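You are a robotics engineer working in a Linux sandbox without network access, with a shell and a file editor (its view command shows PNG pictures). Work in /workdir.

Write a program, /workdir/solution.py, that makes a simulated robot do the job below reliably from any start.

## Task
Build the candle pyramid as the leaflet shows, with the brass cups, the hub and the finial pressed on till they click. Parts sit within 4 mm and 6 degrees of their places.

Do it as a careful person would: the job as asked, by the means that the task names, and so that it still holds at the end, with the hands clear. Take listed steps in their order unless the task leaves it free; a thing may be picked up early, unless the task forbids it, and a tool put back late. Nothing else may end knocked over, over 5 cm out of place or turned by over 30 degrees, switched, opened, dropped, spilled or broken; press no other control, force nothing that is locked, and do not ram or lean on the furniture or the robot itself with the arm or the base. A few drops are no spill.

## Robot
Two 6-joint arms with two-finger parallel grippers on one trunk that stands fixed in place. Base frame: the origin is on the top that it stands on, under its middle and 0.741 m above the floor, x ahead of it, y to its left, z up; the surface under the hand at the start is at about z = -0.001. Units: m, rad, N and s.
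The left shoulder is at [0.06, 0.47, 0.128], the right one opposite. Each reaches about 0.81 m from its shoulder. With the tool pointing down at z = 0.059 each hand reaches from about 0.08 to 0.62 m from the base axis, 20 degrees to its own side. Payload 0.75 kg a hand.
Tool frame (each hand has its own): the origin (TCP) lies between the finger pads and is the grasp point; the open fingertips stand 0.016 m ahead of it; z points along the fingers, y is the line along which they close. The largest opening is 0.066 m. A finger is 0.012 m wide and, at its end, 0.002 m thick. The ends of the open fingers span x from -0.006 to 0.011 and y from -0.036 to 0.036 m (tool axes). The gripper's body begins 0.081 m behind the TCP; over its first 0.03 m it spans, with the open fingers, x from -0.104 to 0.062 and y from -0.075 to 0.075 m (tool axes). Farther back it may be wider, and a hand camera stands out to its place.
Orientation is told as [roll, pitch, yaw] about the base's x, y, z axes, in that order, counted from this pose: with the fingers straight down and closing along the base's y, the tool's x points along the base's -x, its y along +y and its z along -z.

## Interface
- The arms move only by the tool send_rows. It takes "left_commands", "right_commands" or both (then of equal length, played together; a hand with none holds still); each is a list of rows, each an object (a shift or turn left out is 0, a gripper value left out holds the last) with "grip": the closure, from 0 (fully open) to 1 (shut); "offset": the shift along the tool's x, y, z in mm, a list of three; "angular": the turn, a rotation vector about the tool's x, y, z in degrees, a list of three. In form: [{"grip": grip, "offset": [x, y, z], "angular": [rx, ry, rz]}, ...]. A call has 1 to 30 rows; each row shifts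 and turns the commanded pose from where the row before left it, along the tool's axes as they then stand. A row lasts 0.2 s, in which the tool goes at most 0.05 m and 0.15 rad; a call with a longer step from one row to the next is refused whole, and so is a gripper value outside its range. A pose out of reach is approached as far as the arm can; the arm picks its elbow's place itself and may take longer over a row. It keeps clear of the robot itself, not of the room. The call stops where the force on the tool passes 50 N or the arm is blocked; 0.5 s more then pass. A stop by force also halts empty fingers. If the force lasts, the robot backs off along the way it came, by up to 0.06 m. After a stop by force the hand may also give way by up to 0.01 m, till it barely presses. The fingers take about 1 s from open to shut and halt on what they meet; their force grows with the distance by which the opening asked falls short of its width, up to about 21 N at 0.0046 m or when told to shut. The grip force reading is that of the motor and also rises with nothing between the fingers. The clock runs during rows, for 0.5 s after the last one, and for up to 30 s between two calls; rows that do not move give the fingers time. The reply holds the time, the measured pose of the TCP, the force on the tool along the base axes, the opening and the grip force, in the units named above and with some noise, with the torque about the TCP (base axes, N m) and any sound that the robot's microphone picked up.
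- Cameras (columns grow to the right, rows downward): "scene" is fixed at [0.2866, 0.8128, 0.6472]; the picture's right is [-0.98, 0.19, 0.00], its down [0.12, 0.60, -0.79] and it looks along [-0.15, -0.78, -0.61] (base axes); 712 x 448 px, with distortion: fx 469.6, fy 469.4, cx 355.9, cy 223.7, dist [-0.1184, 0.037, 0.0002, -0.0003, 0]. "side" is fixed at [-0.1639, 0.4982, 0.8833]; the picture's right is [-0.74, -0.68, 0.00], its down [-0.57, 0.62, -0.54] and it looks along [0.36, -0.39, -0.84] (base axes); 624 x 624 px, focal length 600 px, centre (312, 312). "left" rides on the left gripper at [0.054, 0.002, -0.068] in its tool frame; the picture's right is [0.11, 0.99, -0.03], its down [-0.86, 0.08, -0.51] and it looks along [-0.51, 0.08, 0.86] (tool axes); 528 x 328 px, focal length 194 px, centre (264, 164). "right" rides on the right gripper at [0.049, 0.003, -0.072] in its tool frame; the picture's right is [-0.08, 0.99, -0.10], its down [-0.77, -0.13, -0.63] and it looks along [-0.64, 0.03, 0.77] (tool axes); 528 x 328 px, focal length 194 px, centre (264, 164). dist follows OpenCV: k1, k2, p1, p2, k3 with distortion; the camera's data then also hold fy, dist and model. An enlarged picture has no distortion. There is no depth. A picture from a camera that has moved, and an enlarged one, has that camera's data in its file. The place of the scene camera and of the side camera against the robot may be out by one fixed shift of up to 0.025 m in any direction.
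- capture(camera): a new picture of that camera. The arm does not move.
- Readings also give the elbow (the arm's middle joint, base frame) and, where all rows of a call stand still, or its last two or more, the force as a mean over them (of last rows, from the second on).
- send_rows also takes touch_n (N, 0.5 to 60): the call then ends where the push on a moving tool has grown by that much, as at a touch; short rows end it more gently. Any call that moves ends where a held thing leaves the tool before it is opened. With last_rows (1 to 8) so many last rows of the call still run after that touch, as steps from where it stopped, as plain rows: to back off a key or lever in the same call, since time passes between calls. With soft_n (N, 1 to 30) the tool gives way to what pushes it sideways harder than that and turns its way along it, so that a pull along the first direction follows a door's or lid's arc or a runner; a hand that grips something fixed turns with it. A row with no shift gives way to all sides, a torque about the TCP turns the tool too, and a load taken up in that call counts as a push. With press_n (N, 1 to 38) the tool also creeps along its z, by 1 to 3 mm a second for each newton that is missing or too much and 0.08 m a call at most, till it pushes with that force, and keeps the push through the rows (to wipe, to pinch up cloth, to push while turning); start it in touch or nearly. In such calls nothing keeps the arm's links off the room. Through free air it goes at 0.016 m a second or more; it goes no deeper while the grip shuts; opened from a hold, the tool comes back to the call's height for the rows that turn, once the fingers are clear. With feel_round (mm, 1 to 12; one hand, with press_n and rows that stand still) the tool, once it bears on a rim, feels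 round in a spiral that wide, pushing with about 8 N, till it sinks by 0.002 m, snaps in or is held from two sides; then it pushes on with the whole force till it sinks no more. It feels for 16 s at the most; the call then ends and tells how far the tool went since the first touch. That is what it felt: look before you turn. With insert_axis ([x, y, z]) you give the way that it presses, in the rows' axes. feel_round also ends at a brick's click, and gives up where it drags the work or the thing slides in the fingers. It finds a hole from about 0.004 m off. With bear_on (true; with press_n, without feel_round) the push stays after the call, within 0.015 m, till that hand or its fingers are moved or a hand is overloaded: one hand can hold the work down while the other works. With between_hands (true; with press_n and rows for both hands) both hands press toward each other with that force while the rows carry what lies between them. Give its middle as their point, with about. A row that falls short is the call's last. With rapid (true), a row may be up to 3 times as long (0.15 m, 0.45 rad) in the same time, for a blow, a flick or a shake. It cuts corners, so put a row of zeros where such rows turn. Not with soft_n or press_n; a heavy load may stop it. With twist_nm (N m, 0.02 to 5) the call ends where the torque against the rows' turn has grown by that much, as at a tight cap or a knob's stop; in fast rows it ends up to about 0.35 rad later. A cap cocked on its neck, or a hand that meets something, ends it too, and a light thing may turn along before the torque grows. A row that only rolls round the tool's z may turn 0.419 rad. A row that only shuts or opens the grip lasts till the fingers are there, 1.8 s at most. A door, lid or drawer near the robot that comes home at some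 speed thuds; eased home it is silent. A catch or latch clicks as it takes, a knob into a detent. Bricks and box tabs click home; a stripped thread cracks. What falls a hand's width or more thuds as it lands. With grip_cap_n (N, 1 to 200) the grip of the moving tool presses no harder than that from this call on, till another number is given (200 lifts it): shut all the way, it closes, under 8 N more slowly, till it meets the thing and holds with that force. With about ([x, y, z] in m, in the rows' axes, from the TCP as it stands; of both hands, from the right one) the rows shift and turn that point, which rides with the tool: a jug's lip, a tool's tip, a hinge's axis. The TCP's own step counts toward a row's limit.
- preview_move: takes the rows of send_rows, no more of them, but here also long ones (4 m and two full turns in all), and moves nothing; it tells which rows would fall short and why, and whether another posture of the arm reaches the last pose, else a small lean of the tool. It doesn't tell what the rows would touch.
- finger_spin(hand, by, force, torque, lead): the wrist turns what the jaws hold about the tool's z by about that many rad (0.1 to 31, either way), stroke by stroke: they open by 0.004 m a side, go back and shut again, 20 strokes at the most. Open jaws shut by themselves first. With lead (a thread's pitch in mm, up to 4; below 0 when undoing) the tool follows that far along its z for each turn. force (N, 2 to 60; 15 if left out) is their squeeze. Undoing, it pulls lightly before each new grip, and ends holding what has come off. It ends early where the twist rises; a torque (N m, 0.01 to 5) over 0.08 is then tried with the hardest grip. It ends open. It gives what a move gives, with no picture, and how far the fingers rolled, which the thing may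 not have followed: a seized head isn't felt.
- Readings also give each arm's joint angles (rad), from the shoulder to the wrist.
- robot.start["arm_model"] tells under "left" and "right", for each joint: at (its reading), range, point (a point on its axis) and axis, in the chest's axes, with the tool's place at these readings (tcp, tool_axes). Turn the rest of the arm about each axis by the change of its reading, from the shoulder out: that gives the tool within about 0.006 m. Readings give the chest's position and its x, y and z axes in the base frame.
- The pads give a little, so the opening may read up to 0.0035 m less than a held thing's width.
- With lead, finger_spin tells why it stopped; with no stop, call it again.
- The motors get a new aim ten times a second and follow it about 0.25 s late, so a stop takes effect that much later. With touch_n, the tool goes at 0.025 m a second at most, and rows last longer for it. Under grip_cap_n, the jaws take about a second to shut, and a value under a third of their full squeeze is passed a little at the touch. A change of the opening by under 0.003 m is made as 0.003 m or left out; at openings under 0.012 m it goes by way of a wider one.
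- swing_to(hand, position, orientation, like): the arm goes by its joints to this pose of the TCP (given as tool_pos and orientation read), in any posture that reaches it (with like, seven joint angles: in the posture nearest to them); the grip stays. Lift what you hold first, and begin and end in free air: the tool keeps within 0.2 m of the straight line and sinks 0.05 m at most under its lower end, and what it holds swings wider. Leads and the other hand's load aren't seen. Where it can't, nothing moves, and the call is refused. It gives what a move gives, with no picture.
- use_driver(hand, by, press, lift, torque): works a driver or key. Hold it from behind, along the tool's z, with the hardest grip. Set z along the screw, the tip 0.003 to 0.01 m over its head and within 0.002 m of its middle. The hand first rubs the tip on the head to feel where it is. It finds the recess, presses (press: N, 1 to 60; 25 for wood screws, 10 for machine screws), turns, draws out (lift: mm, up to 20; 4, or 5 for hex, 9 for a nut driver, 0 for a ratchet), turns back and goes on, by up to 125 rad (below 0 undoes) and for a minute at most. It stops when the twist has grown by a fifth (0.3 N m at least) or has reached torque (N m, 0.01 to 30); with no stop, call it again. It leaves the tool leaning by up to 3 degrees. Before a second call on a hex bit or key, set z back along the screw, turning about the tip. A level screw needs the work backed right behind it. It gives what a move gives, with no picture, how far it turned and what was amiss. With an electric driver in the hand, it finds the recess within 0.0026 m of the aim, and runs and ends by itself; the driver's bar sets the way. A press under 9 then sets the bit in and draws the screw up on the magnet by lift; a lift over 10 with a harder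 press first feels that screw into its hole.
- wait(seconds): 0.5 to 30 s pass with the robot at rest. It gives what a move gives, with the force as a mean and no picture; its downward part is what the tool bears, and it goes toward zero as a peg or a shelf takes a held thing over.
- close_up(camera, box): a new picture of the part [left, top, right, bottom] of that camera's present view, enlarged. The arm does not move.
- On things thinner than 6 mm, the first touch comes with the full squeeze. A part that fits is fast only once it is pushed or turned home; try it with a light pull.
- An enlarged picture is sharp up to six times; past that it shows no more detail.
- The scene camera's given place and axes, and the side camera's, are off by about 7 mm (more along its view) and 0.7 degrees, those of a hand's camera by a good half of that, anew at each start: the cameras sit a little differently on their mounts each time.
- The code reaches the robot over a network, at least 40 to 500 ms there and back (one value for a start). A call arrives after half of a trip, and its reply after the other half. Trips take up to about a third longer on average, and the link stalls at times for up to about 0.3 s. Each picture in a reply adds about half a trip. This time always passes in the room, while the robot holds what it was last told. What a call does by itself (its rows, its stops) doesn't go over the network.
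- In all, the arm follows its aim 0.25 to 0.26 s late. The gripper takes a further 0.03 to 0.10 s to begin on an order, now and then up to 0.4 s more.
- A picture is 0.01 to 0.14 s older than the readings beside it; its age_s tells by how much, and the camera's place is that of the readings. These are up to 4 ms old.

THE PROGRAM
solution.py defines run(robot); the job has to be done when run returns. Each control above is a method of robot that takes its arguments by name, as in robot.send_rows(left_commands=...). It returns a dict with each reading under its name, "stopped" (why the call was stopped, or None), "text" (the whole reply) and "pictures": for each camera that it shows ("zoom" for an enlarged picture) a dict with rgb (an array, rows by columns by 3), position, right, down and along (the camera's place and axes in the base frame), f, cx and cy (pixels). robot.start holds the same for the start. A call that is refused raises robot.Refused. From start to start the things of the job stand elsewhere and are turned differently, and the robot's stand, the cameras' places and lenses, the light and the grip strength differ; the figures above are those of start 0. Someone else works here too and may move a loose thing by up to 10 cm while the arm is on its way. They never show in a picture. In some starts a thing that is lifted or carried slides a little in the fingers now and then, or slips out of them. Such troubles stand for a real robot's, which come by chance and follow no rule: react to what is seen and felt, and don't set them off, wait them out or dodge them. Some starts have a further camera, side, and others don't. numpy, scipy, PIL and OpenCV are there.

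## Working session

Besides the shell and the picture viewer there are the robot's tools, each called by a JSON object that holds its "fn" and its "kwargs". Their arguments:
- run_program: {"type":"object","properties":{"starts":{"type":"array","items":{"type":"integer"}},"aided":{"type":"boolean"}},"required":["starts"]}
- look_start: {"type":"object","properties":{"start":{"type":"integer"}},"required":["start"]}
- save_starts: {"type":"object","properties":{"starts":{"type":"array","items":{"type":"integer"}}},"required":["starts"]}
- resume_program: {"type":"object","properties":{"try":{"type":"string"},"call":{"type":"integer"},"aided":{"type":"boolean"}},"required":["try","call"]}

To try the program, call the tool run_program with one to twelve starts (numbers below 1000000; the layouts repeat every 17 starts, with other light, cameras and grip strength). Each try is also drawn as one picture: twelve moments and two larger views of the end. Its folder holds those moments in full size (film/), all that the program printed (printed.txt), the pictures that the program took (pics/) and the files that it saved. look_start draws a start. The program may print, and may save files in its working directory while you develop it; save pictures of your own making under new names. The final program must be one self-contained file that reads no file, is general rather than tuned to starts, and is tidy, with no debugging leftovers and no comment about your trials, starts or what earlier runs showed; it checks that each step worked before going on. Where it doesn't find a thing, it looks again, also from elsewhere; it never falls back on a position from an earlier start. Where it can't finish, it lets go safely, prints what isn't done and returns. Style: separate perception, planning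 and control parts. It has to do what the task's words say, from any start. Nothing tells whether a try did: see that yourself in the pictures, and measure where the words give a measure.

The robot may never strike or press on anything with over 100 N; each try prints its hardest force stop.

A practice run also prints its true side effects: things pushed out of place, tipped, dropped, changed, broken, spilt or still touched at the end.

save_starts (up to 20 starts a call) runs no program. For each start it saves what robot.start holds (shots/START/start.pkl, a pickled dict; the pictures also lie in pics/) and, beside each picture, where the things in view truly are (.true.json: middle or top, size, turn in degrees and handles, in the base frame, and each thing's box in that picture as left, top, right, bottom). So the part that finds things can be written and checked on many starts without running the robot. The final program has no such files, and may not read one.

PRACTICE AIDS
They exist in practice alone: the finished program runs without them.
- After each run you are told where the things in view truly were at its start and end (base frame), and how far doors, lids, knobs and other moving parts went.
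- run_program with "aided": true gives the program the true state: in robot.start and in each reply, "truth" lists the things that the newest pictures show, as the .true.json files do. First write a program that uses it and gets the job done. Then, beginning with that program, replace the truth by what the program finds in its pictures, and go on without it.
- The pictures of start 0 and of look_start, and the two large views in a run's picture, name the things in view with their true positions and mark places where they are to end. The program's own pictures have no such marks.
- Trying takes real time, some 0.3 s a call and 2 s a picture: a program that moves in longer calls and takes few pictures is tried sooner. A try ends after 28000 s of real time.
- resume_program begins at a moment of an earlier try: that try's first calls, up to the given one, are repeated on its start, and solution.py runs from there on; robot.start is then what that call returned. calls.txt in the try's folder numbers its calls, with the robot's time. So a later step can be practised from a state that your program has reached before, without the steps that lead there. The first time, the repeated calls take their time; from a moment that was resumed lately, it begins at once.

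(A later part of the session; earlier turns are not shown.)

```bash
cd /workdir && cat src/f_*.py src/g_*.py
```

```text
# ======================================================================================
# Perception: matching a shape's edges to pictures.
# ======================================================================================

DIRECTIONS = 12
DARK_LEVEL = 20


def contrast(change):
    """A change of colour, with hue counting for more than brightness."""
    mean = change.mean(-1, keepdims=True)
    return mean + 2.5 * (change - mean)


def ramp(values, low, high):
    return np.clip((values - low) / (high - low), 0, 1)


def balance(images):
    """Gains that undo a camera's tint and exposure. The bluest things in this room are the grey ones."""
    tones = np.log(np.vstack([cv2.resize(np.float32(image), (132, 82), interpolation=cv2.INTER_AREA).reshape(-1, 3)
                              for image in images]) + 1)
    brightness, yellow = tones.mean(1, keepdims=True), tones[:, 1] - tones[:, 2]
    tint = np.median((tones - brightness)[yellow <= np.percentile(yellow, 30)], 0)
    return np.float32(130 * np.exp(-tint - np.percentile(brightness, 80)))


class View:
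    """What a hand camera takes in, with the arms in a given posture."""

    def __init__(self, chain, posture, lens):
        self.chain, self.posture = chain, posture
        self.focal, self.centre = lens["f"], np.array([lens["cx"], lens["cy"]]) - 0.5
        self.size = np.array(np.shape(lens["rgb"])[1::-1])

    def pose(self):
        return self.chain.camera.pose(self.posture)

    def project(self, points):
        local = apply(inverse(self.pose()), points)
        return local[..., :2] / np.maximum(local[..., 2:], 1) * self.focal + self.centre

    def robot_screens(self):
        return [body for chain, stance in self.posture.items()
                for body in chain.bodies(*stance)[:2 if chain is self.chain else None]]

    def shows(self, points, screens):
        """Which of the points are in the picture and not hidden by the robot or these bodies."""
        pixels, eye = self.project(points), self.pose()[:3, 3]
        shown = ((pixels > 3) & (pixels < self.size - 4)).all(1)
        for _, shape, pose in screens + self.robot_screens():
            into = inverse(pose)
            shown[shown] = ~shape.hides(apply(into, points[shown]), apply(into, eye), 0.3)
        return shown

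    def covered_by(self, body):
        """The pixels within the body's convex outline."""
        points, mask = apply(body.pose, body.shape.skin), np.zeros(self.size[::-1], np.uint8)
        points = points[apply(inverse(self.pose()), points)[:, 2] > 3]
        if len(points):
            rim = cv2.convexHull(np.int32(self.project(points)))
            cv2.fillConvexPoly(mask, rim, 1)
            cv2.polylines(mask, [rim], True, 1, 3)
        return mask > 0


class Picture(View):
    def __init__(self, chain, posture, data):
        super().__init__(chain, posture, data)
        self.raw = cv2.GaussianBlur(np.float32(data["rgb"]), (0, 0), 0.7)
        self.ridge_maps = {}

    @cached_property
    def image(self):
        return self.raw * self.chain.gain

    @cached_property
    def edge_maps(self):
        """How strong an edge each pixel shows, for each direction."""
        tone = np.log(self.image + DARK_LEVEL)
        gx, gy = contrast(cv2.Sobel(tone, -1, 1, 0) / 8), contrast(cv2.Sobel(tone, -1, 0, 1) / 8)
        xx, xy, yy = (gx * gx).mean(2), (gx * gy).mean(2), (gy * gy).mean(2)
        maps = []
        for i in range(DIRECTIONS):
            c, s = math.cos(i * math.pi / DIRECTIONS), math.sin(i * math.pi / DIRECTIONS)
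            across = c * c * xx + 2 * c * s * xy + s * s * yy
            energy = np.maximum(across - 5 * (xx + yy - across), 0)
            maps.append(np.uint8(255 * energy / (energy + 0.045 ** 2)))
        return maps

    def ridges(self, tolerance):
        """The edge maps, widened by this many pixels."""
        if tolerance not in self.ridge_maps:
            width = 2 * tolerance + 1
            self.ridge_maps[tolerance] = np.array([
                cv2.blur(cv2.dilate(layer, np.ones((width, width))), (width, width)) for layer in self.edge_maps])
        return self.ridge_maps[tolerance]

    def crossings(self, pixels, normals, reach):
        """The edges met along each normal: their offsets, and their strengths from 0 to 1."""
        steps = np.arange(-reach - 1.5, reach + 1.6, 0.5)
        line = pixels[:, None] + steps[:, None] * normals[:, None]
        aside = 1.5 * normals[:, None, ::-1] * [1, -1]
        lines = [cv2.remap(self.image, np.float32(line + side * aside), None, cv2.INTER_CUBIC,
                           borderMode=cv2.BORDER_REPLICATE) for side in (-1, 0, 1)]
        profile = sum(lines) / 3
        level = cv2.blur(profile, (13, 1))[:, 1:-1] + DARK_LEVEL
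        change = profile[:, 2:] - profile[:, :-2]
        across = (contrast(change / level) ** 2).mean(2)
        along = (contrast((lines[2] - lines[0])[:, 1:-1] / (3 * level)) ** 2).mean(2)
        steepness = norm(contrast(change), axis=2)
        before, here, after = steepness[:, :-2], steepness[:, 1:-1], steepness[:, 2:]
        energy = np.maximum(across - 3 * along, 0)[:, 1:-1] * ((here >= before) & (here > after))
        offsets = steps[2:-2] + np.clip(0.25 * (before - after) / np.minimum(before - 2 * here + after, -1e-6), -1, 1)
        return offsets, energy / (energy + 0.03 ** 2)

    def colour_map(self, colour):
        """How much each pixel has this colour, and how much it tells about it."""
        red, green, blue = np.moveaxis(np.log(self.image + 5), 2, 0)
        warm, reddish = ramp(red - green, 0.05, 0.12), ramp(red - 2 * green + blue, 0.3, 0.5)
        glare = ramp(self.raw[..., 0], 225, 245)
        if colour == WARM:
            return warm * (1 - reddish), np.maximum(warm, 1 - 0.9 * glare)
        if colour == RED:
            return reddish, np.maximum(reddish, 1 - 0.9 * glare)
        pale = ramp(red - green, -0.12, -0.06)
        return pale * ramp(blue, math.log(160), math.log(200)) if colour == WHITE else pale, 1 - warm


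class Outline:
    """The edges that a shape should show in a picture, and how a twist of the shape moves them."""

    def __init__(self, picture, shape, pose, screens, spacing):
        self.picture, self.seen = picture, inverse(picture.pose()) @ pose
        points, planes, sorts = shape.edges(inverse(self.seen)[:3, 3], spacing / picture.focal)
        shown = picture.shows(apply(pose, points), screens)
        points, self.sorts, axes = points[shown], sorts[shown], self.seen[:3, :3]
        local = apply(self.seen, points)
        rays, self.scales = local[:, :2] / local[:, 2:], picture.focal / local[:, 2]
        self.pixels = rays * picture.focal + picture.centre
        self.normals = unit(planes[shown] @ axes[:2].T)
        slope = (axes[:2] - rays[:, :, None] * axes[2]) * self.scales[:, None, None]
        self.motion = np.concatenate([slope, np.cross(points[:, None], slope)], 2)
        self.across = (self.motion * self.normals[:, :, None]).sum(1)
        self.weights = np.where(self.sorts == CREASE, 0.3, 1.0)

    def scores(self, twists, tolerance):
        some = slice(None, None, len(self.pixels) // 150 + 1)
        moved = self.pixels[some, :, None] + self.motion[some] @ twists.T + 0.5
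        column, row = (np.clip(moved[:, i], 0, self.picture.size[i] - 1).astype(int) for i in range(2))
        heading = np.arctan2(self.normals[some, 1], self.normals[some, 0])
        layer = np.round(heading * DIRECTIONS / math.pi).astype(int) % DIRECTIONS
        return some.step * self.weights[some] @ self.picture.ridges(tolerance)[layer[:, None], row, column] / 255


def search(outlines, covariance):
    """The twist, drawn from this covariance, that lays the outlines best on the pictures' edges."""
    root = np.linalg.cholesky(covariance + doubt(0.01, 0.01))
    across = np.vstack([outline.across for outline in outlines]) @ root
    grip, total = across.T @ across / len(across), sum(outline.weights.sum() for outline in outlines)
    draws = np.vstack([np.zeros(6), dice.normal(size=(1500, 6))])
    for tolerance in [t for t in (16, 8, 4) if t < math.sqrt(np.trace(grip)) / 2] + [2, 2, 1]:
        scores = sum(outline.scores(draws @ root.T, tolerance) for outline in outlines) / total
        best = draws[np.argsort(0.004 * (draws ** 2).sum(1) - scores)[:20]]
        scatter = np.linalg.cholesky(inverse(3 * np.eye(6) + 3 * grip / tolerance ** 2))
        draws = np.vstack([best, np.repeat(best, 30, 0) + dice.normal(size=(600, 6)) @ scatter.T])
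    return root @ draws[0]


Match = namedtuple("Match", "outline information pull found count")


def snap(outlines, covariance, origin, reach):
    """Draws the outlines onto the nearest edges. Gives the twist and each picture's match."""
    crossings = [outline.picture.crossings(outline.pixels, outline.normals, reach) for outline in outlines]
    stiffness, twist = inverse(covariance + doubt(0.01, 0.01)), np.zeros(6)
    for slack in np.geomspace(reach, max(1.0, reach / 3), 5):
        matches = []
        for outline, (offsets, strengths) in zip(outlines, crossings):
            misses = (offsets - (outline.across @ twist)[:, None]) / np.hypot(slack, 0.2 * outline.scales)[:, None]
            support = strengths / (1 + misses ** 2) ** 2
            chosen = np.arange(len(support)), support.argmax(1)
            weights = support[chosen] * min(0.5, 15 / len(support)) / (0.4 ** 2 + (0.2 * outline.scales) ** 2)
            found = outline.weights @ (strengths / (1 + misses ** 4)).max(1)
            matches.append(Match(outline, (outline.across.T * weights) @ outline.across,
                                 (outline.across.T * weights) @ offsets[chosen], found, outline.weights.sum()))
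        twist = np.linalg.solve(stiffness + sum(match.information for match in matches),
                                stiffness @ origin + sum(match.pull for match in matches))
    return twist, matches


def outlines_of(shape, pose, pictures, screens, spacing=2.0):
    outlines = [Outline(picture, shape, pose, screens, spacing) for picture in pictures]
    return [outline for outline in outlines if outline.weights.sum() >= 10]


def fit(shape, guess, covariance, pictures, screens):
    """The pose near the guess at which the shape matches the pictures, and the matches."""
    pose, matches = guess, []
    for share in (1.0, 0.15):
        outlines = outlines_of(shape, pose, pictures, screens, 3.0)
        if outlines:
            pose = pose @ nudge(search(outlines, share * covariance))
    for reach in (4, 2.5):
        outlines = outlines_of(shape, pose, pictures, screens)
        twist, matches = snap(outlines, covariance, twist_of(inverse(pose) @ guess), reach)
        pose = pose @ nudge(twist)
    return pose, matches


def quality(matches):
    """The share of the expected edges that the pictures show."""
    return sum(match.found for match in matches) / (sum(match.count for match in matches) + 3)


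def sighting_of(thing, match, slack=0):
    covariance = inverse(match.information + inverse(doubt(300, 300)))
    rows = np.linalg.cholesky(inverse(covariance + slack)).T
    return Sighting(thing, match.outline.picture, match.outline.seen, rows, rows @ covariance @ match.pull)


# ======================================================================================
# Perception: finding things and keeping track of them.
# ======================================================================================

WORK_AREA = np.array([(-20, -540), (700, 540)])
GOOD_MATCH, SURE_MATCH = 0.45, 0.68

Find = namedtuple("Find", "score pose")


def ground_under(places, bodies):
    """The height of the table, or of a tray or the base, at these places."""
    points, heights = np.c_[places, np.full(len(places), 8.0)], np.zeros(len(places))
    for owner, shape, pose in bodies:
        if owner and owner.kind in (BASE, TRAY):
            heights[shape.solids[0].distance(apply(inverse(pose), points)) < 0] = TRAY_HEIGHT
    return heights


class ColourHull:
    """Where, over an area of the table, the pictures show a kind's colour that no known body explains.

    With `on_base`, what stands out from the base's wood counts too.
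    """

    def __init__(self, kind, pictures, area, bodies, on_base):
        self.kind, self.cell, self.on_base = kind, max(2.5, kind.shape.radius / 25), on_base
        self.border = int(kind.shape.radius / self.cell) + 6
        self.corner = area[0] - self.border * self.cell
        self.rows, self.columns = ((area[1] - area[0]) / self.cell).astype(int) + 2 * self.border
        self.places = self.corner + self.cell * lattice(range(self.rows), range(self.columns))
        self.raised = ground_under(self.places, bodies) > 0
        known = [body for body in bodies if body.owner is None or body.owner.kind.colour in (kind.colour, WHITE)]
        top = max(apply(pose, kind.shape.skin)[:, 2].max() for pose in kind.poses)
        self.heights = (np.arange(int(top / (2 * self.cell)) + 1) + 0.5) * 2 * self.cell
        layers = (len(self.heights), self.rows, self.columns)
        votes, voters, least = (np.full(layers, value, np.float32) for value in (0.1, 0.3, 1.0))
        for picture in pictures:
            evidence = self.evidence(picture, known)
            for i, height in enumerate(self.heights):
                vote, voter = cv2.split(self.warp(evidence, picture, height))
                votes[i] += vote
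                voters[i] += voter
                np.minimum(least[i], vote + 1 - voter, out=least[i])
        self.support = votes / voters
        self.solid = np.minimum(least, self.support)

    def evidence(self, picture, known):
        likeness, telling = map(np.float32, picture.colour_map(self.kind.colour))
        for body in known + picture.robot_screens():
            covered = picture.covered_by(body)
            if body.shape is BASE.shape and self.on_base and covered.any():
                tones = np.log(picture.image[covered] + DARK_LEVEL)
                likeness[covered] *= ramp(norm(contrast(tones - np.median(tones, 0)), axis=1), 0.35, 0.7)
            else:
                telling[covered] = 0
        row, column = np.indices(telling.shape)
        right, down, ahead = picture.pose()[2, :3]
        telling[right * (column - picture.centre[0]) + down * (row - picture.centre[1]) + ahead * picture.focal > 0] = 0
        return cv2.merge([likeness * telling, telling])

    def warp(self, image, picture, height):
        grid = np.array([(0, self.cell, self.corner[0]), (self.cell, 0, self.corner[1]), (0, 0, height), (0, 0, 1)])
        lens = np.array([(picture.focal, 0, picture.centre[0]), (0, picture.focal, picture.centre[1]), (0, 0, 1)])
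        return cv2.warpPerspective(image, lens @ inverse(picture.pose())[:3] @ grid, (self.columns, self.rows),
                                   flags=cv2.INTER_LINEAR | cv2.WARP_INVERSE_MAP)

    def lookup(self, volume, cells, points):
        layer = np.clip(points[:, 2] / (2 * self.cell), 0, len(self.heights) - 1).astype(int)
        row, column = np.round(points[:, :2] / self.cell).astype(int).T
        return volume.ravel()[cells[:, None] + (layer * self.rows + row) * self.columns + column].mean(1)

    def surround(self, pose):
        """Points close beside the shape as it is seen from above."""
        shape = self.kind.shape
        points = shape.centre + (shape.extent + 3 * self.cell) * dice.uniform(-1, 1, (6000, 3))
        points = points[(abs(shape.distance(points) - 2 * self.cell) < 0.5 * self.cell) & (apply(pose, points)[:, 2] > 0)]
        for height in (1e4, -1e4):
            points = points[~shape.hides(points, apply(inverse(pose), height * UP), self.cell)]
        return scattered(points, 30)

    def scores(self, rest):
        """How well the colour fills the shape but not its surroundings, for its turns and likely places."""
        kind = self.kind
        core = kind.filling[norm(kind.filling - kind.filling.mean(0), axis=1).argmin()]
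        rest = shift(*-apply(rest, core)[:2], 0) @ rest
        cells = np.arange(self.rows * self.columns).reshape(self.rows, -1)
        cells = cells[self.border:-self.border, self.border:-self.border].ravel()
        cells = cells[self.raised[cells] == (apply(rest, kind.shape.skin)[:, 2].min() > 3)]
        cells = cells[self.lookup(self.support, cells, apply(rest, core[None])) > 0.35]
        poses = spins(1 if kind.symmetry > 2 and abs(rest[2, 2]) > 0.99 else 48) @ rest
        inside, beside = np.vstack([kind.filling[:20], scattered(kind.filling[:500], 15)]), self.surround(rest)
        scores = np.array([self.lookup(self.support, cells, apply(pose, inside))
                           - self.lookup(self.solid, cells, apply(pose, beside)) for pose in poses])
        return scores, poses, self.places[cells]

    def guesses(self, count):
        """The likeliest poses at each of so many separate places."""
        tables = [self.scores(rest) for rest in self.kind.poses]
        for _ in range(count):
            scores, _, places = max(tables, key=lambda table: table[0].max(initial=0))
            best = scores.max(initial=0)
            if best < 0.15:
                return
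            middle, found = places[scores.max(0).argmax()], []
            for scores, poses, places in tables:
                near = norm(places - middle, axis=1) < np.clip(0.6 * self.kind.shape.radius, 20, 45)
                here, scores[:, near] = scores * near, 0
                for _ in range(3):
                    if here.max(initial=0) > 0.65 * best:
                        i, j = np.unravel_index(here.argmax(), here.shape)
                        found.append(Find(here[i, j], shift(*places[j], 0) @ poses[i]))
                        here[np.cos((np.arange(len(poses)) - i) * 2 * math.pi / len(poses)) > 0.77] = 0
            yield sorted(found, key=lambda find: -find.score)[:12]


def refined(kind, guess, pictures, screens):
    """The guess fitted to the edges in its clearest pictures."""
    points = apply(guess.pose, kind.filling[:30])
    clearest = sorted(pictures, key=lambda picture: -picture.shows(points, screens).mean() ** 2
                      * picture.focal / norm(picture.pose()[:3, 3] - points[0]))[:3]
    slack = max(3, kind.shape.radius / 20)
    height, tilt = (20, 4) if kind is BASE else (3, 5) if kind.pinches else (0.5, 0.5)
    covariance = level_doubt(kind, guess.pose, (slack, slack, height), (tilt, tilt, 20 if kind.symmetry > 2 else 5))
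    pose, matches = fit(kind.shape, guess.pose, covariance, clearest, screens)
    return Find(quality(matches) + 0.2 * (guess.score - 0.6), pose)


def overlap(shape, pose, other):
    return (shape.distance(apply(inverse(other) @ pose, shape.skin)) < 2).mean() > 0.05


class Scene:
    """Both arms and all the things that have been found."""

    def __init__(self, start):
        self.belief, self.things = Belief(), []
        size = Unknown(self.belief, np.ones(1), np.diag([0.05 ** 2]))
        self.chains = [Chain(self.belief, side, size, start) for side in SIDES]
        for chain in self.chains:
            chain.gain = balance([chain.lens["rgb"]])
        self.surveyed = False

    def posture(self):
        return {chain: (chain.joints, chain.gap) for chain in self.chains}

    def of(self, kind):
        return [thing for thing in self.things if thing.kind is kind]

    def bodies(self, *without):
        return [thing.body() for thing in self.things if thing not in without and not thing.lost]

    def with_riders(self, thing):
        """The thing and all that is built on it."""
        return [thing] + [rider for other in self.things if other.parent is thing for rider in self.with_riders(other)]

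    def add(self, kind):
        self.things.append(Thing(self.belief, kind))
        return self.things[-1]

    def add_rack(self):
        """Puts the rack, which the vanes hide, at that end of a tray where they stand."""
        middle = np.median([vane.pose()[:3, 3] for vane in self.of(VANE)], 0)
        tray, pose = min(((tray, tray.pose() @ spin) for tray in self.of(TRAY) for spin in spins(2)),
                         key=lambda option: norm(apply(option[1], RACK.shape.centre) - middle))
        self.add(RACK).put(tray, pose, doubt(1, 1))

    def doubt_in(self, picture, thing):
        slope = thing.jacobian_in(picture)
        return slope @ self.belief.covariance @ slope.T + doubt(0.3, 0.1)

    def observe_rotor(self, hub, vanes, pictures):
        """The vanes hide the hub's holes, but show within their play how it is turned."""
        shape = Shape(HUB.shape.solids + [Block(apply(vane.seat.place @ VANE_DROOP, solid.corners))
                                          for vane in vanes for solid in VANE.shape.solids[1:]], [HUB.shape.holes], grain=20)
        _, matches = fit(shape, hub.pose(), self.doubt_in(pictures[0], hub), pictures, self.bodies(hub, *vanes))
        if quality(matches) > 0.8 * GOOD_MATCH:
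            self.belief.learn([sighting_of(hub, match, doubt(2, (3, 3, 1))) for match in matches])

    def observe(self, thing, pictures):
        """Looks for the thing about where it should be, learns from what is seen and tells the quality."""
        if vanes := [vane for vane in self.of(VANE) if vane.seat and vane.parent is thing]:
            self.observe_rotor(thing, vanes, pictures)
        shape, screens = thing.kind.shape, self.bodies(thing)
        pose, _ = fit(shape, thing.pose(), self.doubt_in(pictures[0], thing), pictures, screens)
        matches = [snap([outline], doubt(0.7, 0.7, shift(*shape.centre)), np.zeros(6), 3)[1][0]
                   for outline in outlines_of(shape, pose, pictures, screens)]
        if quality(matches) > GOOD_MATCH:
            self.belief.learn([sighting_of(thing, match) for match in matches if quality([match]) > 0.7 * GOOD_MATCH])
        return quality(matches)

    def spread(self, thing, other):
        """How unsure it is, sideways, where the thing's origin lies against the other thing."""
        posture = self.posture()
        slope = (adjoint(shift(*-thing.pose()[:3, 3])) @ (thing.jacobian(posture) - other.jacobian(posture)))[:2]
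        return math.sqrt(np.linalg.eigvalsh(slope @ self.belief.covariance @ slope.T)[-1])

    def respin(self, thing, pictures, count):
        """Picks, of so many turns about its axis, the one at which the thing and its riders match the pictures."""
        riders, pose = self.with_riders(thing), thing.pose()
        screens, places = self.bodies(*riders), [inverse(pose) @ rider.pose() for rider in riders]

        def score(spin):
            outlines = [outline for rider, place in zip(riders, places)
                        for outline in outlines_of(rider.kind.shape, pose @ spin @ place, pictures, screens, 3.0)]
            return sum(outline.scores(np.zeros((1, 6)), 2)[0] - 0.3 * outline.weights.sum() for outline in outlines)

        thing.put(thing.parent, pose @ max(spins(count), key=score), doubt(1, (0.3, 0.3, 1.5)))
        self.observe(thing, pictures)

    def still_there(self, thing, pictures):
        return refined(thing.kind, Find(0.6, thing.pose()), pictures, self.bodies(thing)).score > GOOD_MATCH

    def finds(self, kind, pictures, area, count, without=()):
        """Up to so many poses, best first, at which the pictures show a thing of this kind that is not yet known."""
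        screens = self.bodies(*without)
        stands = [body for chain in self.chains for body in chain.stand()]
        found, chosen = [], []
        for guesses in ColourHull(kind, pictures, area, screens + stands, self.surveyed).guesses(2 * count + 8):
            found.append(max((refined(kind, guess, pictures, screens) for guess in guesses), key=lambda find: find.score))
            chosen = []
            for find in sorted(found, key=lambda find: -find.score):
                if find.score > GOOD_MATCH and not any(overlap(kind.shape, find.pose, other.pose) for other in chosen):
                    chosen.append(find)
            if len(found) > count and sum(find.score > SURE_MATCH for find in chosen) >= count:
                break
        return [find.pose for find in chosen[:count]]

    def locate(self, things, pictures, area):
        """Finds things of one kind afresh; tells whether the pictures show them all."""
        kind, riders = things[0].kind, [rider for thing in things for rider in self.with_riders(thing)]
        poses = self.finds(kind, pictures, area, len(things), riders)
        for thing, pose in zip(things, poses):
            thing.put(None, pose, level_doubt(kind, pose, 2, 3))
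        return len(poses) == len(things)
```

```bash
cd /workdir && cat src/h_*.py src/i_*.py
```

```text
# ======================================================================================
# Planning: free space, routes, places to look from, and grips.
# ======================================================================================

FAR, HOVER, REGRIP_COST = 40.0, 25.0, 2.5
ESCAPES = [UP, *(spin[:3] @ turn_y(slant * DEG)[:, 2] for slant in (40, 85) for spin in spins(8))]
JOINT_LEVERS = np.array([520, 520, 380, 240, 240, 110])
WALL = Shape([box((690, 900), (-900, 900), (0, 900), 200), box((560, 900), (-900, 900), (430, 900), 200)], grain=200)
REAR = Shape([box((-400, -22), (-288, 288), (0, 900), 200)], grain=200)
UNSEEN = Shape([box((0, 900), (-600, 600), (0, 170), 200), box((450, 900), (-600, 600), (0, 270), 200)], grain=200)


def parked(chain):
    return chain.solve(shift(260, 400 * SIDES[chain.side], 290) @ FINGERS_DOWN)


def travel(a, b):
    """About how far the hand moves between two sets of joint angles."""
    return norm((b - a) * JOINT_LEVERS, axis=-1)


class Space:
    """What one arm, and the thing it holds, has to keep clear of.

    For work on a part, that part and the other arm are left out, and there has to be room to travel off.
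    """

    def __init__(self, scene, chain, part=None):
        self.chain = chain
        self.loads = [thing for thing in scene.things if thing.parent is chain and thing is not part]
        other = next(other for other in scene.chains if other is not chain)
        fixtures = (MAST, WALL, REAR) if scene.surveyed else (MAST, WALL, REAR, UNSEEN)
        bodies = scene.bodies(part, *self.loads) + chain.stand() + other.stand()
        shunned = [Body(None, shape, np.eye(4)) for shape in fixtures]
        if not part:
            bodies, shunned = bodies + shunned, other.bodies(other.joints, FULL_GAP)
        self.berths = np.repeat([0.0, 8 if part else 25], [len(bodies), len(shunned)])
        bodies += shunned
        self.shapes = [body.shape for body in bodies]
        self.into = inverse(np.array([body.pose for body in bodies]))
        self.centres = np.array([shape.centre for shape in self.shapes])[:, None]
        self.extents = np.array([shape.extent for shape in self.shapes])[:, None]

    def clearance_of(self, owner, shape, poses):
        points, slack = apply(poses, shape.skin), max(0.0, 0.4 * (shape.grain - 8))
        result = np.minimum(points[..., 2].min(1), FAR)
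        outside = np.maximum(abs(apply(self.into, apply(poses, shape.centre[None])[:, 0]) - self.centres) - self.extents, 0)
        near = norm(outside, axis=2) < shape.radius + FAR + self.berths[:, None]
        near[self.shapes.index(REAR)] &= owner is self.chain
        for i in np.flatnonzero(near.any(1)):
            local = apply(self.into[i], points[near[i]])
            close = (abs(local - self.centres[i]) < self.extents[i] + FAR / 2 + self.berths[i] + slack).all(2)
            gaps = np.full(close.shape, FAR)
            gaps[close] = self.shapes[i].distance(local[close]) - self.berths[i] - slack
            result[near[i]] = np.minimum(result[near[i]], gaps.min(1))
        return result

    def clearance(self, joints, gap):
        """The room left round the arm and its load, for each set of joint angles."""
        bodies = self.chain.bodies(joints, gap)[:-1]
        bodies += [Body(load, load.kind.shape, self.chain.tool(joints) @ load.value) for load in self.loads]
        return np.minimum.reduce([self.clearance_of(*body) for body in bodies])

    def passable(self, a, b, margin):
        path = np.linspace(a, b, int(travel(a, b) / 14) + 2)
        return all(self.clearance(part, self.chain.gap).min() > margin for part in (path[::5], path))

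    def ladder(self, joints):
        """Poses that lead from this one up into the open; at a slant where that makes more room and nothing touches."""
        rungs, rooms = [joints], [self.clearance(joints[None], self.chain.gap)[0]]
        for step in (15, 25, 30, 40, 40, 50, 50):
            tool = self.chain.tool(rungs[-1])
            ways = self.chain.solve(np.array([shift(*step * way) @ tool for way in (ESCAPES if rooms[-1] > 0 else [UP])]))
            ways = np.vstack([ways[in_range(ways, 0.7)], rungs[-1] - np.eye(6)[1] * 0.6 * step / JOINT_LEVERS[1]])
            room = self.clearance(ways, self.chain.gap)
            order = np.argsort(-np.minimum(room, 18) - 0.5 * self.chain.tool(ways)[:, 2, 3])
            best = next((i for i in order[:4] if self.passable(rungs[-1], ways[i], min(5.0, rooms[-1] - 2))), None)
            if best is None:
                break
            rungs.append(ways[best])
            rooms.append(room[best])
        return rungs, rooms

    def route(self, goal):
        """Joint angles that lead up, across and down to the goal, or None."""
        (up, room_up), (down, room_down) = self.ladder(self.chain.joints), self.ladder(goal)
        pairs = sorted(itertools.product(range(len(up)), range(len(down))), key=sum)
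        for margin, detour in ((15, []), (7, []), (7, [parked(self.chain)])):
            for i, j in pairs:
                across = [up[i], *detour, down[j]]
                if min(room_up[i], room_down[j]) > margin and all(self.passable(a, b, margin) for a, b in zip(across, across[1:])):
                    return up[:i] + across + down[:j][::-1]
        return None


def vantage_points(chain, target, distances, elevations, count=3000):
    """Random joint angles with which the hand's camera looks at the target."""
    azimuth, roll = dice.uniform(0, 2 * math.pi, (2, count))
    cameras = shift(*target) @ turn_z(azimuth) @ turn_y(-(90 + dice.uniform(*elevations, count)) * DEG)
    cameras[:, :3, 3] -= cameras[:, :3, 2] * dice.uniform(*distances, (count, 1))
    cameras = cameras @ turn_z(roll) @ turn_x(dice.uniform(-0.3, -0.1, count)) @ turn_y(dice.uniform(-0.3, 0.3, count))
    joints = chain.solve(cameras @ inverse(chain.camera.value))
    return joints[in_range(joints) & (abs(joints[:, 3]) < 1.7)]


def calibration_views(scene, chain, base):
    """Looks at the base, those first whose outcome is least sure."""
    joints = vantage_points(chain, base.centre(), (250, 400), (40, 88))[:120]
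    joints = joints[Space(scene, chain).clearance(joints, FULL_GAP) > 16]

    def surprise(angles):
        slope = base.jacobian_in(View(chain, {chain: (angles, FULL_GAP)}, chain.lens))
        return np.linalg.slogdet(doubt(0.4, 0.2) + slope @ scene.belief.covariance @ slope.T)[1]

    return sorted(joints, key=surprise, reverse=True)


def clear_views(space, points, screens, posture, distance, elevation, unlike=()):
    """Looks at the points from about this distance and elevation, the clearest first.

    `unlike` holds eye positions whose line of sight should not be repeated.
    """
    chain, target = space.chain, points.mean(0)
    joints = np.vstack([chain.joints, vantage_points(chain, target, (0.7 * distance, 1.7 * distance), (10, 88))])
    sight = (chain.tool(joints) @ chain.camera.value)[:, :3, 3] - target
    costs = ((np.arcsin(unit(sight)[:, 2]) / DEG - elevation) / 25) ** 2 + (np.log(norm(sight, axis=1) / distance) / 0.6) ** 2
    costs += travel(chain.joints, joints) / 1500
    for eye in unlike:
        costs += 2 * ramp(unit(sight) @ unit(eye - target), 0.6, 1)
    batches = np.array_split(costs.argsort(), len(costs) // 60 + 1)
    free = (i for batch in batches for i in batch[space.clearance(joints[batch], FULL_GAP) > 16])
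    order = list(itertools.islice(free, 25))
    for i in order:
        view = View(chain, {**posture, chain: (joints[i], FULL_GAP)}, chain.lens)
        costs[i] += 5 * (1 - view.shows(points, screens).mean())
    return joints[sorted(order, key=lambda i: costs[i])]


Grip = namedtuple("Grip", "chain pinch pose")
Stop = namedtuple("Stop", "pose lift seat")
Move = namedtuple("Move", "chain pinch hold stop spin")


def grips_of(kind, chain):
    """The ways to hold a part such that only the finger pads touch it."""
    for pinch, flip, pitch in itertools.product(kind.pinches, spins(1 if kind.symmetry > 2 else 2), range(-180, 180, 10)):
        pose = shift(pinch.x, 0, pinch.z) @ turn_x(pinch.roll * DEG) @ turn_y(pitch * DEG) @ flip @ FINGERS_DOWN
        pose = pose @ shift(*-PINCH_POINT * chain.size) @ rise(-1.8 * pinch.tight)
        skin = apply(inverse(pose), kind.shape.skin) / chain.size
        beyond_pads = abs(skin[:, 1]) > pinch.width / 2 / chain.size + 0.5
        room = [finger.distance(skin[beyond_pads] - (0, sign * pinch.width / 2 / chain.size, 0)).min(initial=FAR)
                for sign, finger in FINGERS.items()]
        if min(room) > 0.5 and PALM.distance(skin).min() > 8:
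            yield Grip(chain, pinch, pose)


def like_turns(kind):
    """The turns that leave a part the same to the fingers and to its seat."""
    turns = spins(ROUND if kind.symmetry > 2 else kind.symmetry)
    return np.vstack([turns, turns @ rise(2 * kind.shape.centre[2]) @ FINGERS_DOWN]) if kind.reversible else turns


def open_gap(chain, pinch):
    return min(FULL_GAP, pinch.width / chain.size + (8 if pinch.tight else 13))


def awkwardness(chain, tools, lifts, reserve=0.0):
    """A cost for working at these tool poses and straight above them; infinite where the arm cannot."""
    costs = 1.2 * np.arccos(np.clip(-tools[..., 2, 2], -1, 1)) ** 2 + 12 * tools[..., 2, 1] ** 2
    upright = (tools[..., 2, 2] < 0.3 * (reserve - 1)) & (abs(tools[..., 2, 1]) < 0.72)
    low = tools[upright]
    high = low.copy()
    high[:, 2, 3] += np.broadcast_to(lifts, upright.shape)[upright]
    joints = chain.solve(np.array([low, high]))
    tight = ramp(joints, JOINT_RANGE[0] + 0.35, JOINT_RANGE[0]) + ramp(joints, JOINT_RANGE[1] - 0.2, JOINT_RANGE[1])
    costs[upright] += np.where(in_range(joints, reserve).all(0), 0.8 * (tight.max(0) ** 2).sum(1), np.inf)
    return np.where(upright, costs, np.inf)


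def cheapest_chain(costs, goals):
    """Stops and grips, by turns, from stop 0 to one of the goals, given the cost of each grip at each stop."""
    reached, trail, best, steps = np.r_[0, np.full(len(costs) - 1, np.inf)], [], np.inf, None
    for _ in range(4):
        holding = reached[:, None] + costs
        arriving = holding.min(0) + costs + REGRIP_COST
        reached = arriving.min(1)
        trail.append((holding.argmin(0), arriving.argmin(1)))
        if reached[goals].min() < best:
            best, steps = reached[goals].min(), [goals[reached[goals].argmin()]]
            for source, grip in trail[::-1]:
                steps = [source[grip[steps[0]]], grip[steps[0]], *steps]
    return steps


def lay_bys(scene, thing, rests):
    """Ways to set a part down on the bare table, near either arm and between them."""
    kind, places = thing.kind, lattice(range(60, 470, 15), range(-500, 500, 15), [8])
    bodies = scene.bodies(thing) + [Body(None, MAST, np.eye(4))] + [body for chain in scene.chains for body in chain.stand()]
    room = np.minimum.reduce([shape.distance(apply(inverse(pose), places)) for _, shape, pose in bodies])
    for wish in ((150, 0), (200, 200), (200, -200), (400, 400), (400, -400)):
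        place = places[(np.minimum(room, kind.shape.radius + 35) - 0.2 * norm(places[:, :2] - wish, axis=1)).argmax()]
        for rest in rests:
            rest = shift(*-apply(rest, kind.shape.centre)[:2], 0) @ rest
            for spin in spins(1 if kind.symmetry > 2 and abs(rest[2, 2]) > 0.99 else 8):
                yield Stop(shift(*place[:2], 0) @ spin @ rest, HOVER, None)


def lift_for(kind):
    """How far a part has to rise to be clear of any seat it may be in."""
    return max(HOVER, *(step.depth + 8 for step in STEPS if step.kind is kind))


def plan_move(scene, thing, goals):
    """The first move on the best way to bring a thing, held or not, to one of the goals; or None.

    The more setbacks the thing has met with, the more the choice is left to chance.
    """
    turns = like_turns(thing.kind)
    stops = [Stop(thing.pose(), lift_for(thing.kind), None), *goals, *lay_bys(scene, thing, thing.kind.firm_rests)]
    held = [Grip(thing.parent, thing.pinch, inverse(thing.value))] if thing.parent in scene.chains else []
    grips = held + [grip for chain in scene.chains for grip in grips_of(thing.kind, chain)]
    spaces = {chain: Space(scene, chain, thing) for chain in scene.chains}
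    poses, lifts = np.array([stop.pose @ turns for stop in stops]), np.array([[stop.lift] for stop in stops])
    leeway = (np.arange(len(grips)) < len(held)) * 0.6
    costs = np.stack([awkwardness(grip.chain, poses @ grip.pose, lifts, reserve) + grip.pinch.cost / 2
                      for grip, reserve in zip(grips, leeway)], 1)
    costs += 0.3 * max(0, thing.setbacks - 1) * (dice.random(costs.shape[:2] + (1,)) + dice.random(len(turns)))
    if held:
        costs[0], costs[0, 0, 0] = np.inf, 0
    least, checked = costs.min(2), {(0, 0)} if held else set()
    while steps := cheapest_chain(least, np.arange(1, 1 + len(goals))):
        unchecked = {(steps[i + side], steps[i]) for i in range(1, len(steps), 2) for side in (-1, 1)} - checked
        if not unchecked:
            grip, (take, leave) = grips[steps[1]], turns[costs[steps[:3:2], steps[1]].argmin(1)]
            return Move(grip.chain, grip.pinch, take @ grip.pose, stops[steps[2]], leave @ inverse(take))
        for s, g in unchecked:
            chain, pinch, pose = grips[g]
            usable = np.isfinite(costs[s, g])
            tools = np.vstack([rise(share * stops[s].lift) @ poses[s, usable] @ pose for share in (0, 0.5, 1)])
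            room = spaces[chain].clearance(chain.solve(tools), open_gap(chain, pinch)).reshape(3, -1)
            costs[s, g, usable] += np.where(room.min(0) > 0.7 - 2 * leeway[g], 2.5 * (ramp(room, 10, 0) ** 2).mean(0), np.inf)
            least[s, g] = costs[s, g].min()
        checked |= unchecked
    return None


class Seat(namedtuple("Seat", "host step index")):
    """Where a part belongs."""

    def pose(self):
        return self.host.pose() @ self.step.places[self.index]

    def stop(self):
        return Stop(self.pose(), self.step.depth + 14, self)

    def guides(self, scene):
        """The things that the part has to find on its way in."""
        return scene.of(TURNTABLE) + scene.of(PILLAR) if self.step.kind is BEAM else [self.host]

    def gates(self, scene):
        """For each mouth or tip on the way in: the pose to head for, and the height above it where they meet."""
        pose = self.pose()
        if self.step.kind is not BEAM:
            return [(pose, self.step.depth)]
        shaft, *pegs = (apply(inverse(pose) @ guide.pose(), 2 * guide.kind.shape.centre * UP) for guide in self.guides(scene))
        (x, y, _), (run, side, _) = np.mean(pegs, 0), pegs[1] - pegs[0]
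        spin = turn_z(math.atan(side / run))
        return [(pose @ shift(*shaft[:2], 0) @ spin, shaft[2]), (pose @ shift(x, y, 0) @ spin, PEG)]


def free_seats(scene, step):
    taken = [(part.seat.host, part.seat.index) for part in scene.of(step.kind) if part.seat]
    return [Seat(host, step, index) for host in scene.of(step.host) for index in range(len(step.places))
            if (host, index) not in taken]


def plan_turn(scene, seats, chain):
    """How to turn the rotor by a vane till one of the seats faces away from this arm, where it reaches farthest.

    Gives the vane, the grip and the rotor's motions on the way; or None.
    """
    hub = seats[0].host
    away = (hub.pose() - chain.shoulder())[:3, 3]
    needed = min((math.atan2(*(away @ seat.pose()[:3, 1::-1])) for seat in seats), key=abs)
    if abs(needed) < 15 * DEG:
        return None
    options = list(itertools.product(scene.with_riders(hub)[1:], [grip for arm in scene.chains for grip in grips_of(VANE, arm)]))
    for angle in np.clip(needed, -1.2, 1.2) * np.array([1, 0.7, 0.4]):
        arc = hub.pose() @ turn_z(np.linspace(0, angle, 13)) @ inverse(hub.pose())
        costs = [awkwardness(grip.chain, arc @ vane.pose() @ grip.pose, HOVER).max() + grip.pinch.cost for vane, grip in options]
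        for vane, grip in (options[i] for i in np.argsort(costs) if np.isfinite(costs[i])):
            joints = grip.chain.solve(vane.pose() @ grip.pose)[None]
            if Space(scene, grip.chain, vane).clearance(joints, open_gap(grip.chain, grip.pinch))[0] > 1.5:
                return vane, grip, arc
    return None


# ======================================================================================
# Control. The joints are soft and have friction, so each aim leads its joint by a little.
# ======================================================================================

FRICTION_LEAD = np.array([4.7, 10, 7, 1.2, 1.2, 5]) * 1e-3
JOINT_GIVE = np.array([4, 3.6, 3.8, 12, 11, 15]) * 1e-6
TOUCH = 4.5
TRAVEL_PACE, CARRY_PACE, WORK_PACE, NEAR_ENOUGH = 55, 35, 6, 12
READING_SIGNS = {"left": np.array([-1, 1, 1, -1, 1, -1]), "right": np.ones(6)}


class Setback(Exception):
    """A step did not go as planned; it may be tried again."""


def sag(joints):
    """How far the arm's own weight turns each joint past its aim."""
    angles = joints[1], joints[1] + joints[2], joints[3], joints[4]
    (upper, lower, roll, bend), (co_upper, co_lower, co_roll, co_bend) = np.sin(angles), np.cos(angles)
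    elbow = 11.2 * lower + 2.2 * (lower * co_bend + co_lower * co_roll * bend)
    return 1e-3 * np.array([0, elbow + 19 * upper + 3.3 * co_upper, elbow, -9 * lower * roll * bend,
                            7.5 * (co_lower * bend + lower * co_roll * co_bend), 0])


class Arm:
    def __init__(self, robot, scene, chain):
        self.robot, self.scene, self.chain, self.side = robot, scene, chain, chain.side
        self.command, self.in_step = read_tool(robot.start, self.side), False
        self.bearing, self.clicks = 0.0, 0

    @property
    def load(self):
        return next((thing for thing in self.scene.things if thing.parent is self.chain), None)

    def call(self, control, **arguments):
        try:
            return getattr(self.robot, control)(**arguments)
        except self.robot.Refused as refusal:
            self.in_step = False
            raise Setback(f"a call was refused: {refusal}") from refusal

    def take(self, reply):
        self.clicks += any(sound in str(reply.get("heard")) for sound in ("click", "snap"))
        self.bearing = reply[f"{self.side}_contact_force"][2]
        for chain in self.scene.chains:
            chain.read(reply)
        if reply["stopped"]:
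            self.command, self.in_step = read_tool(reply, self.side), False
            raise Setback(reply["stopped"])

    def send(self, aims, gap=None):
        """Commands these joint angles, a row for each unless the step is too long for one."""
        rows, previous = [], joints_for(self.command)
        for aim in aims:
            step = twist_of(inverse(self.command) @ link_poses(aim)[-1])
            parts = int(max(norm(step[:3]) / 45, norm(step[3:]) / 0.135)) + 1
            for pose in link_poses(np.linspace(previous, aim, parts + 1)[1:])[-1]:
                step = twist_of(inverse(self.command) @ pose)
                offset, angular = step[:3].round(1), (step[3:] / DEG).round(2)
                self.command = self.command @ nudge(np.r_[offset, angular * DEG])
                rows.append({"offset": offset.tolist(), "angular": angular.tolist()})
            previous = aim
        if gap is not None:
            rows[0]["grip"] = float(np.clip(1 - gap / FULL_GAP, 0, 1))
        for first in range(0, len(rows), 30):
            self.take(self.call("send_rows", **{f"{self.side}_commands": rows[first:first + 30]}))

    def set_gap(self, gap):
        self.send([joints_for(self.command)] * 3, gap)

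    def get_in_step(self):
        """Rows add up from the last command, which the robot may have cut short; naming it outright settles it."""
        if self.in_step:
            return
        aim = self.chain.joints - sag(self.chain.joints)
        self.command, self.in_step = link_poses(aim)[-1], True
        with suppress(self.robot.Refused):
            self.take(self.robot.swing_to(
                hand=self.side, position=((self.command[:3, 3] + shoulder_of(self.side)) / 1000).tolist(),
                orientation=Rotation.from_matrix((self.command @ FINGERS_DOWN)[:3, :3]).as_euler("xyz").tolist(),
                like=np.insert(aim * READING_SIGNS[self.side], 2, 0).tolist()))

    def follow(self, path, pace):
        """Moves through these joint angles, easing in and out, by up to `pace` millimetres a row."""
        path = np.array(path)
        if not (np.isfinite(path).all() and in_range(path[-1], reserve=1)):
            raise Setback("a pose is out of reach")
        self.get_in_step()
        marks = np.r_[0, np.cumsum(travel(path[:-1], path[1:]))]
        stations = [0.0]
        while stations[-1] < marks[-1]:
            stations.append(stations[-1] + min(pace, 4 + 0.7 * stations[-1], 1.5 + 0.35 * (marks[-1] - stations[-1])))
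        joints = np.array([np.interp(stations, marks, angles) for angles in path.T]).T
        leads = FRICTION_LEAD * np.round(np.clip(np.diff(joints, axis=0) / 4e-4, -1, 1))
        self.send([angles - sag(angles) + lead for angles, lead in zip(joints[1:], leads)])

    def go(self, goal):
        """Travels to about these joint angles round all that is known; tells whether it got there."""
        for _ in range(2):
            if travel(self.chain.joints, goal) > NEAR_ENOUGH and (path := Space(self.scene, self.chain).route(goal)):
                self.follow(path, CARRY_PACE if self.load else TRAVEL_PACE)
                self.in_step = False
            else:
                break
        return travel(self.chain.joints, goal) <= NEAR_ENOUGH

    def slide(self, tool):
        """Moves the tool in a straight line, a short way or straight up or down."""
        start = self.chain.pose()
        twist = twist_of(inverse(start) @ tool)
        if norm((tool - start)[:2, 3]) > 30 or norm(twist[3:]) > 20 * DEG:
            raise Setback(f"the {self.side} hand is not where its work is")
        shares = np.linspace(0, 1, int(norm(twist[:3]) / 5) + 2)
        self.follow(self.chain.solve(np.array([start @ nudge(share * twist) for share in shares])), WORK_PACE)

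    def lift(self, height):
        self.slide(rise(height) @ self.chain.pose())

    def miss(self, tool, point):
        """How far this point of the hand is from where that tool pose puts it."""
        return apply(tool, point) - apply(self.chain.pose(), point)

    def edge(self, move, point, force):
        """Shifts the aim for this point of the hand, sparing the sticky waist, and bears down there by so much more."""
        self.get_in_step()
        screws = self.chain.screws(self.chain.joints, apply(self.chain.pose(), point))
        step = np.linalg.lstsq(screws[:, 1:] * np.repeat([1, 25], 3)[:, None], np.r_[move, 0, 0, 0], rcond=None)[0]
        start = joints_for(self.command)
        aim = start + np.r_[0, step] - force * JOINT_GIVE * screws[2] / self.chain.size
        if not in_range(aim, reserve=1.3):
            raise Setback("a pose is out of reach")
        self.send([(start + aim) / 2, aim])

    def sink(self, tool, point, stride, limit=TOUCH):
        """Lowers the hand to this pose, steering on the way, till it bears with `limit` newtons or something clicks.

        Tells how high above the pose it ends.
        """
        miss, steered, gained, pushed, clicks = self.miss(tool, point), np.zeros(2), 0.0, 0.0, self.clicks
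        for _ in range(40):
            if miss[2] > -0.7 or self.bearing > limit or pushed > limit + 8 or self.clicks > clicks:
                break
            steering = np.clip(steered + 0.7 * miss[:2], -5, 5) - steered
            drop, push = (gained, 4) if self.bearing > TOUCH else (min(stride, 0.5 - miss[2]), 0)
            self.edge(np.r_[steering, -drop], point, push)
            before, miss = miss, self.miss(tool, point)
            steered, gained, pushed = steered + steering, miss[2] - before[2], pushed + push
        return -miss[2]

    def let_up(self):
        self.send(np.linspace(joints_for(self.command), self.chain.joints - sag(self.chain.joints), 4)[1:])

    def photograph(self, points=None):
        """A picture from the hand's camera: all of its view, or the part round these points."""
        if points is None:
            data = self.call("capture", camera=self.side)["pictures"][self.side]
        else:
            view = View(self.chain, self.scene.posture(), self.chain.lens)
            pixels = np.clip(view.project(points), 0, view.size)
            half = view.size * np.clip(((np.ptp(pixels, axis=0) + 24) / view.size).max(), 1 / 6, 1) / 2
            middle = np.clip((pixels.min(0) + pixels.max(0)) / 2, half, view.size - half)
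            frame = [int(round(edge)) for edge in (*(middle - half), *(middle + half))]
            data = self.call("close_up", camera=self.side, box=frame)["pictures"]["zoom"]
        self.chain.joints = joints_for(read_camera(data, self.side) @ inverse(self.chain.bracket))
        return Picture(self.chain, self.scene.posture(), data)
```

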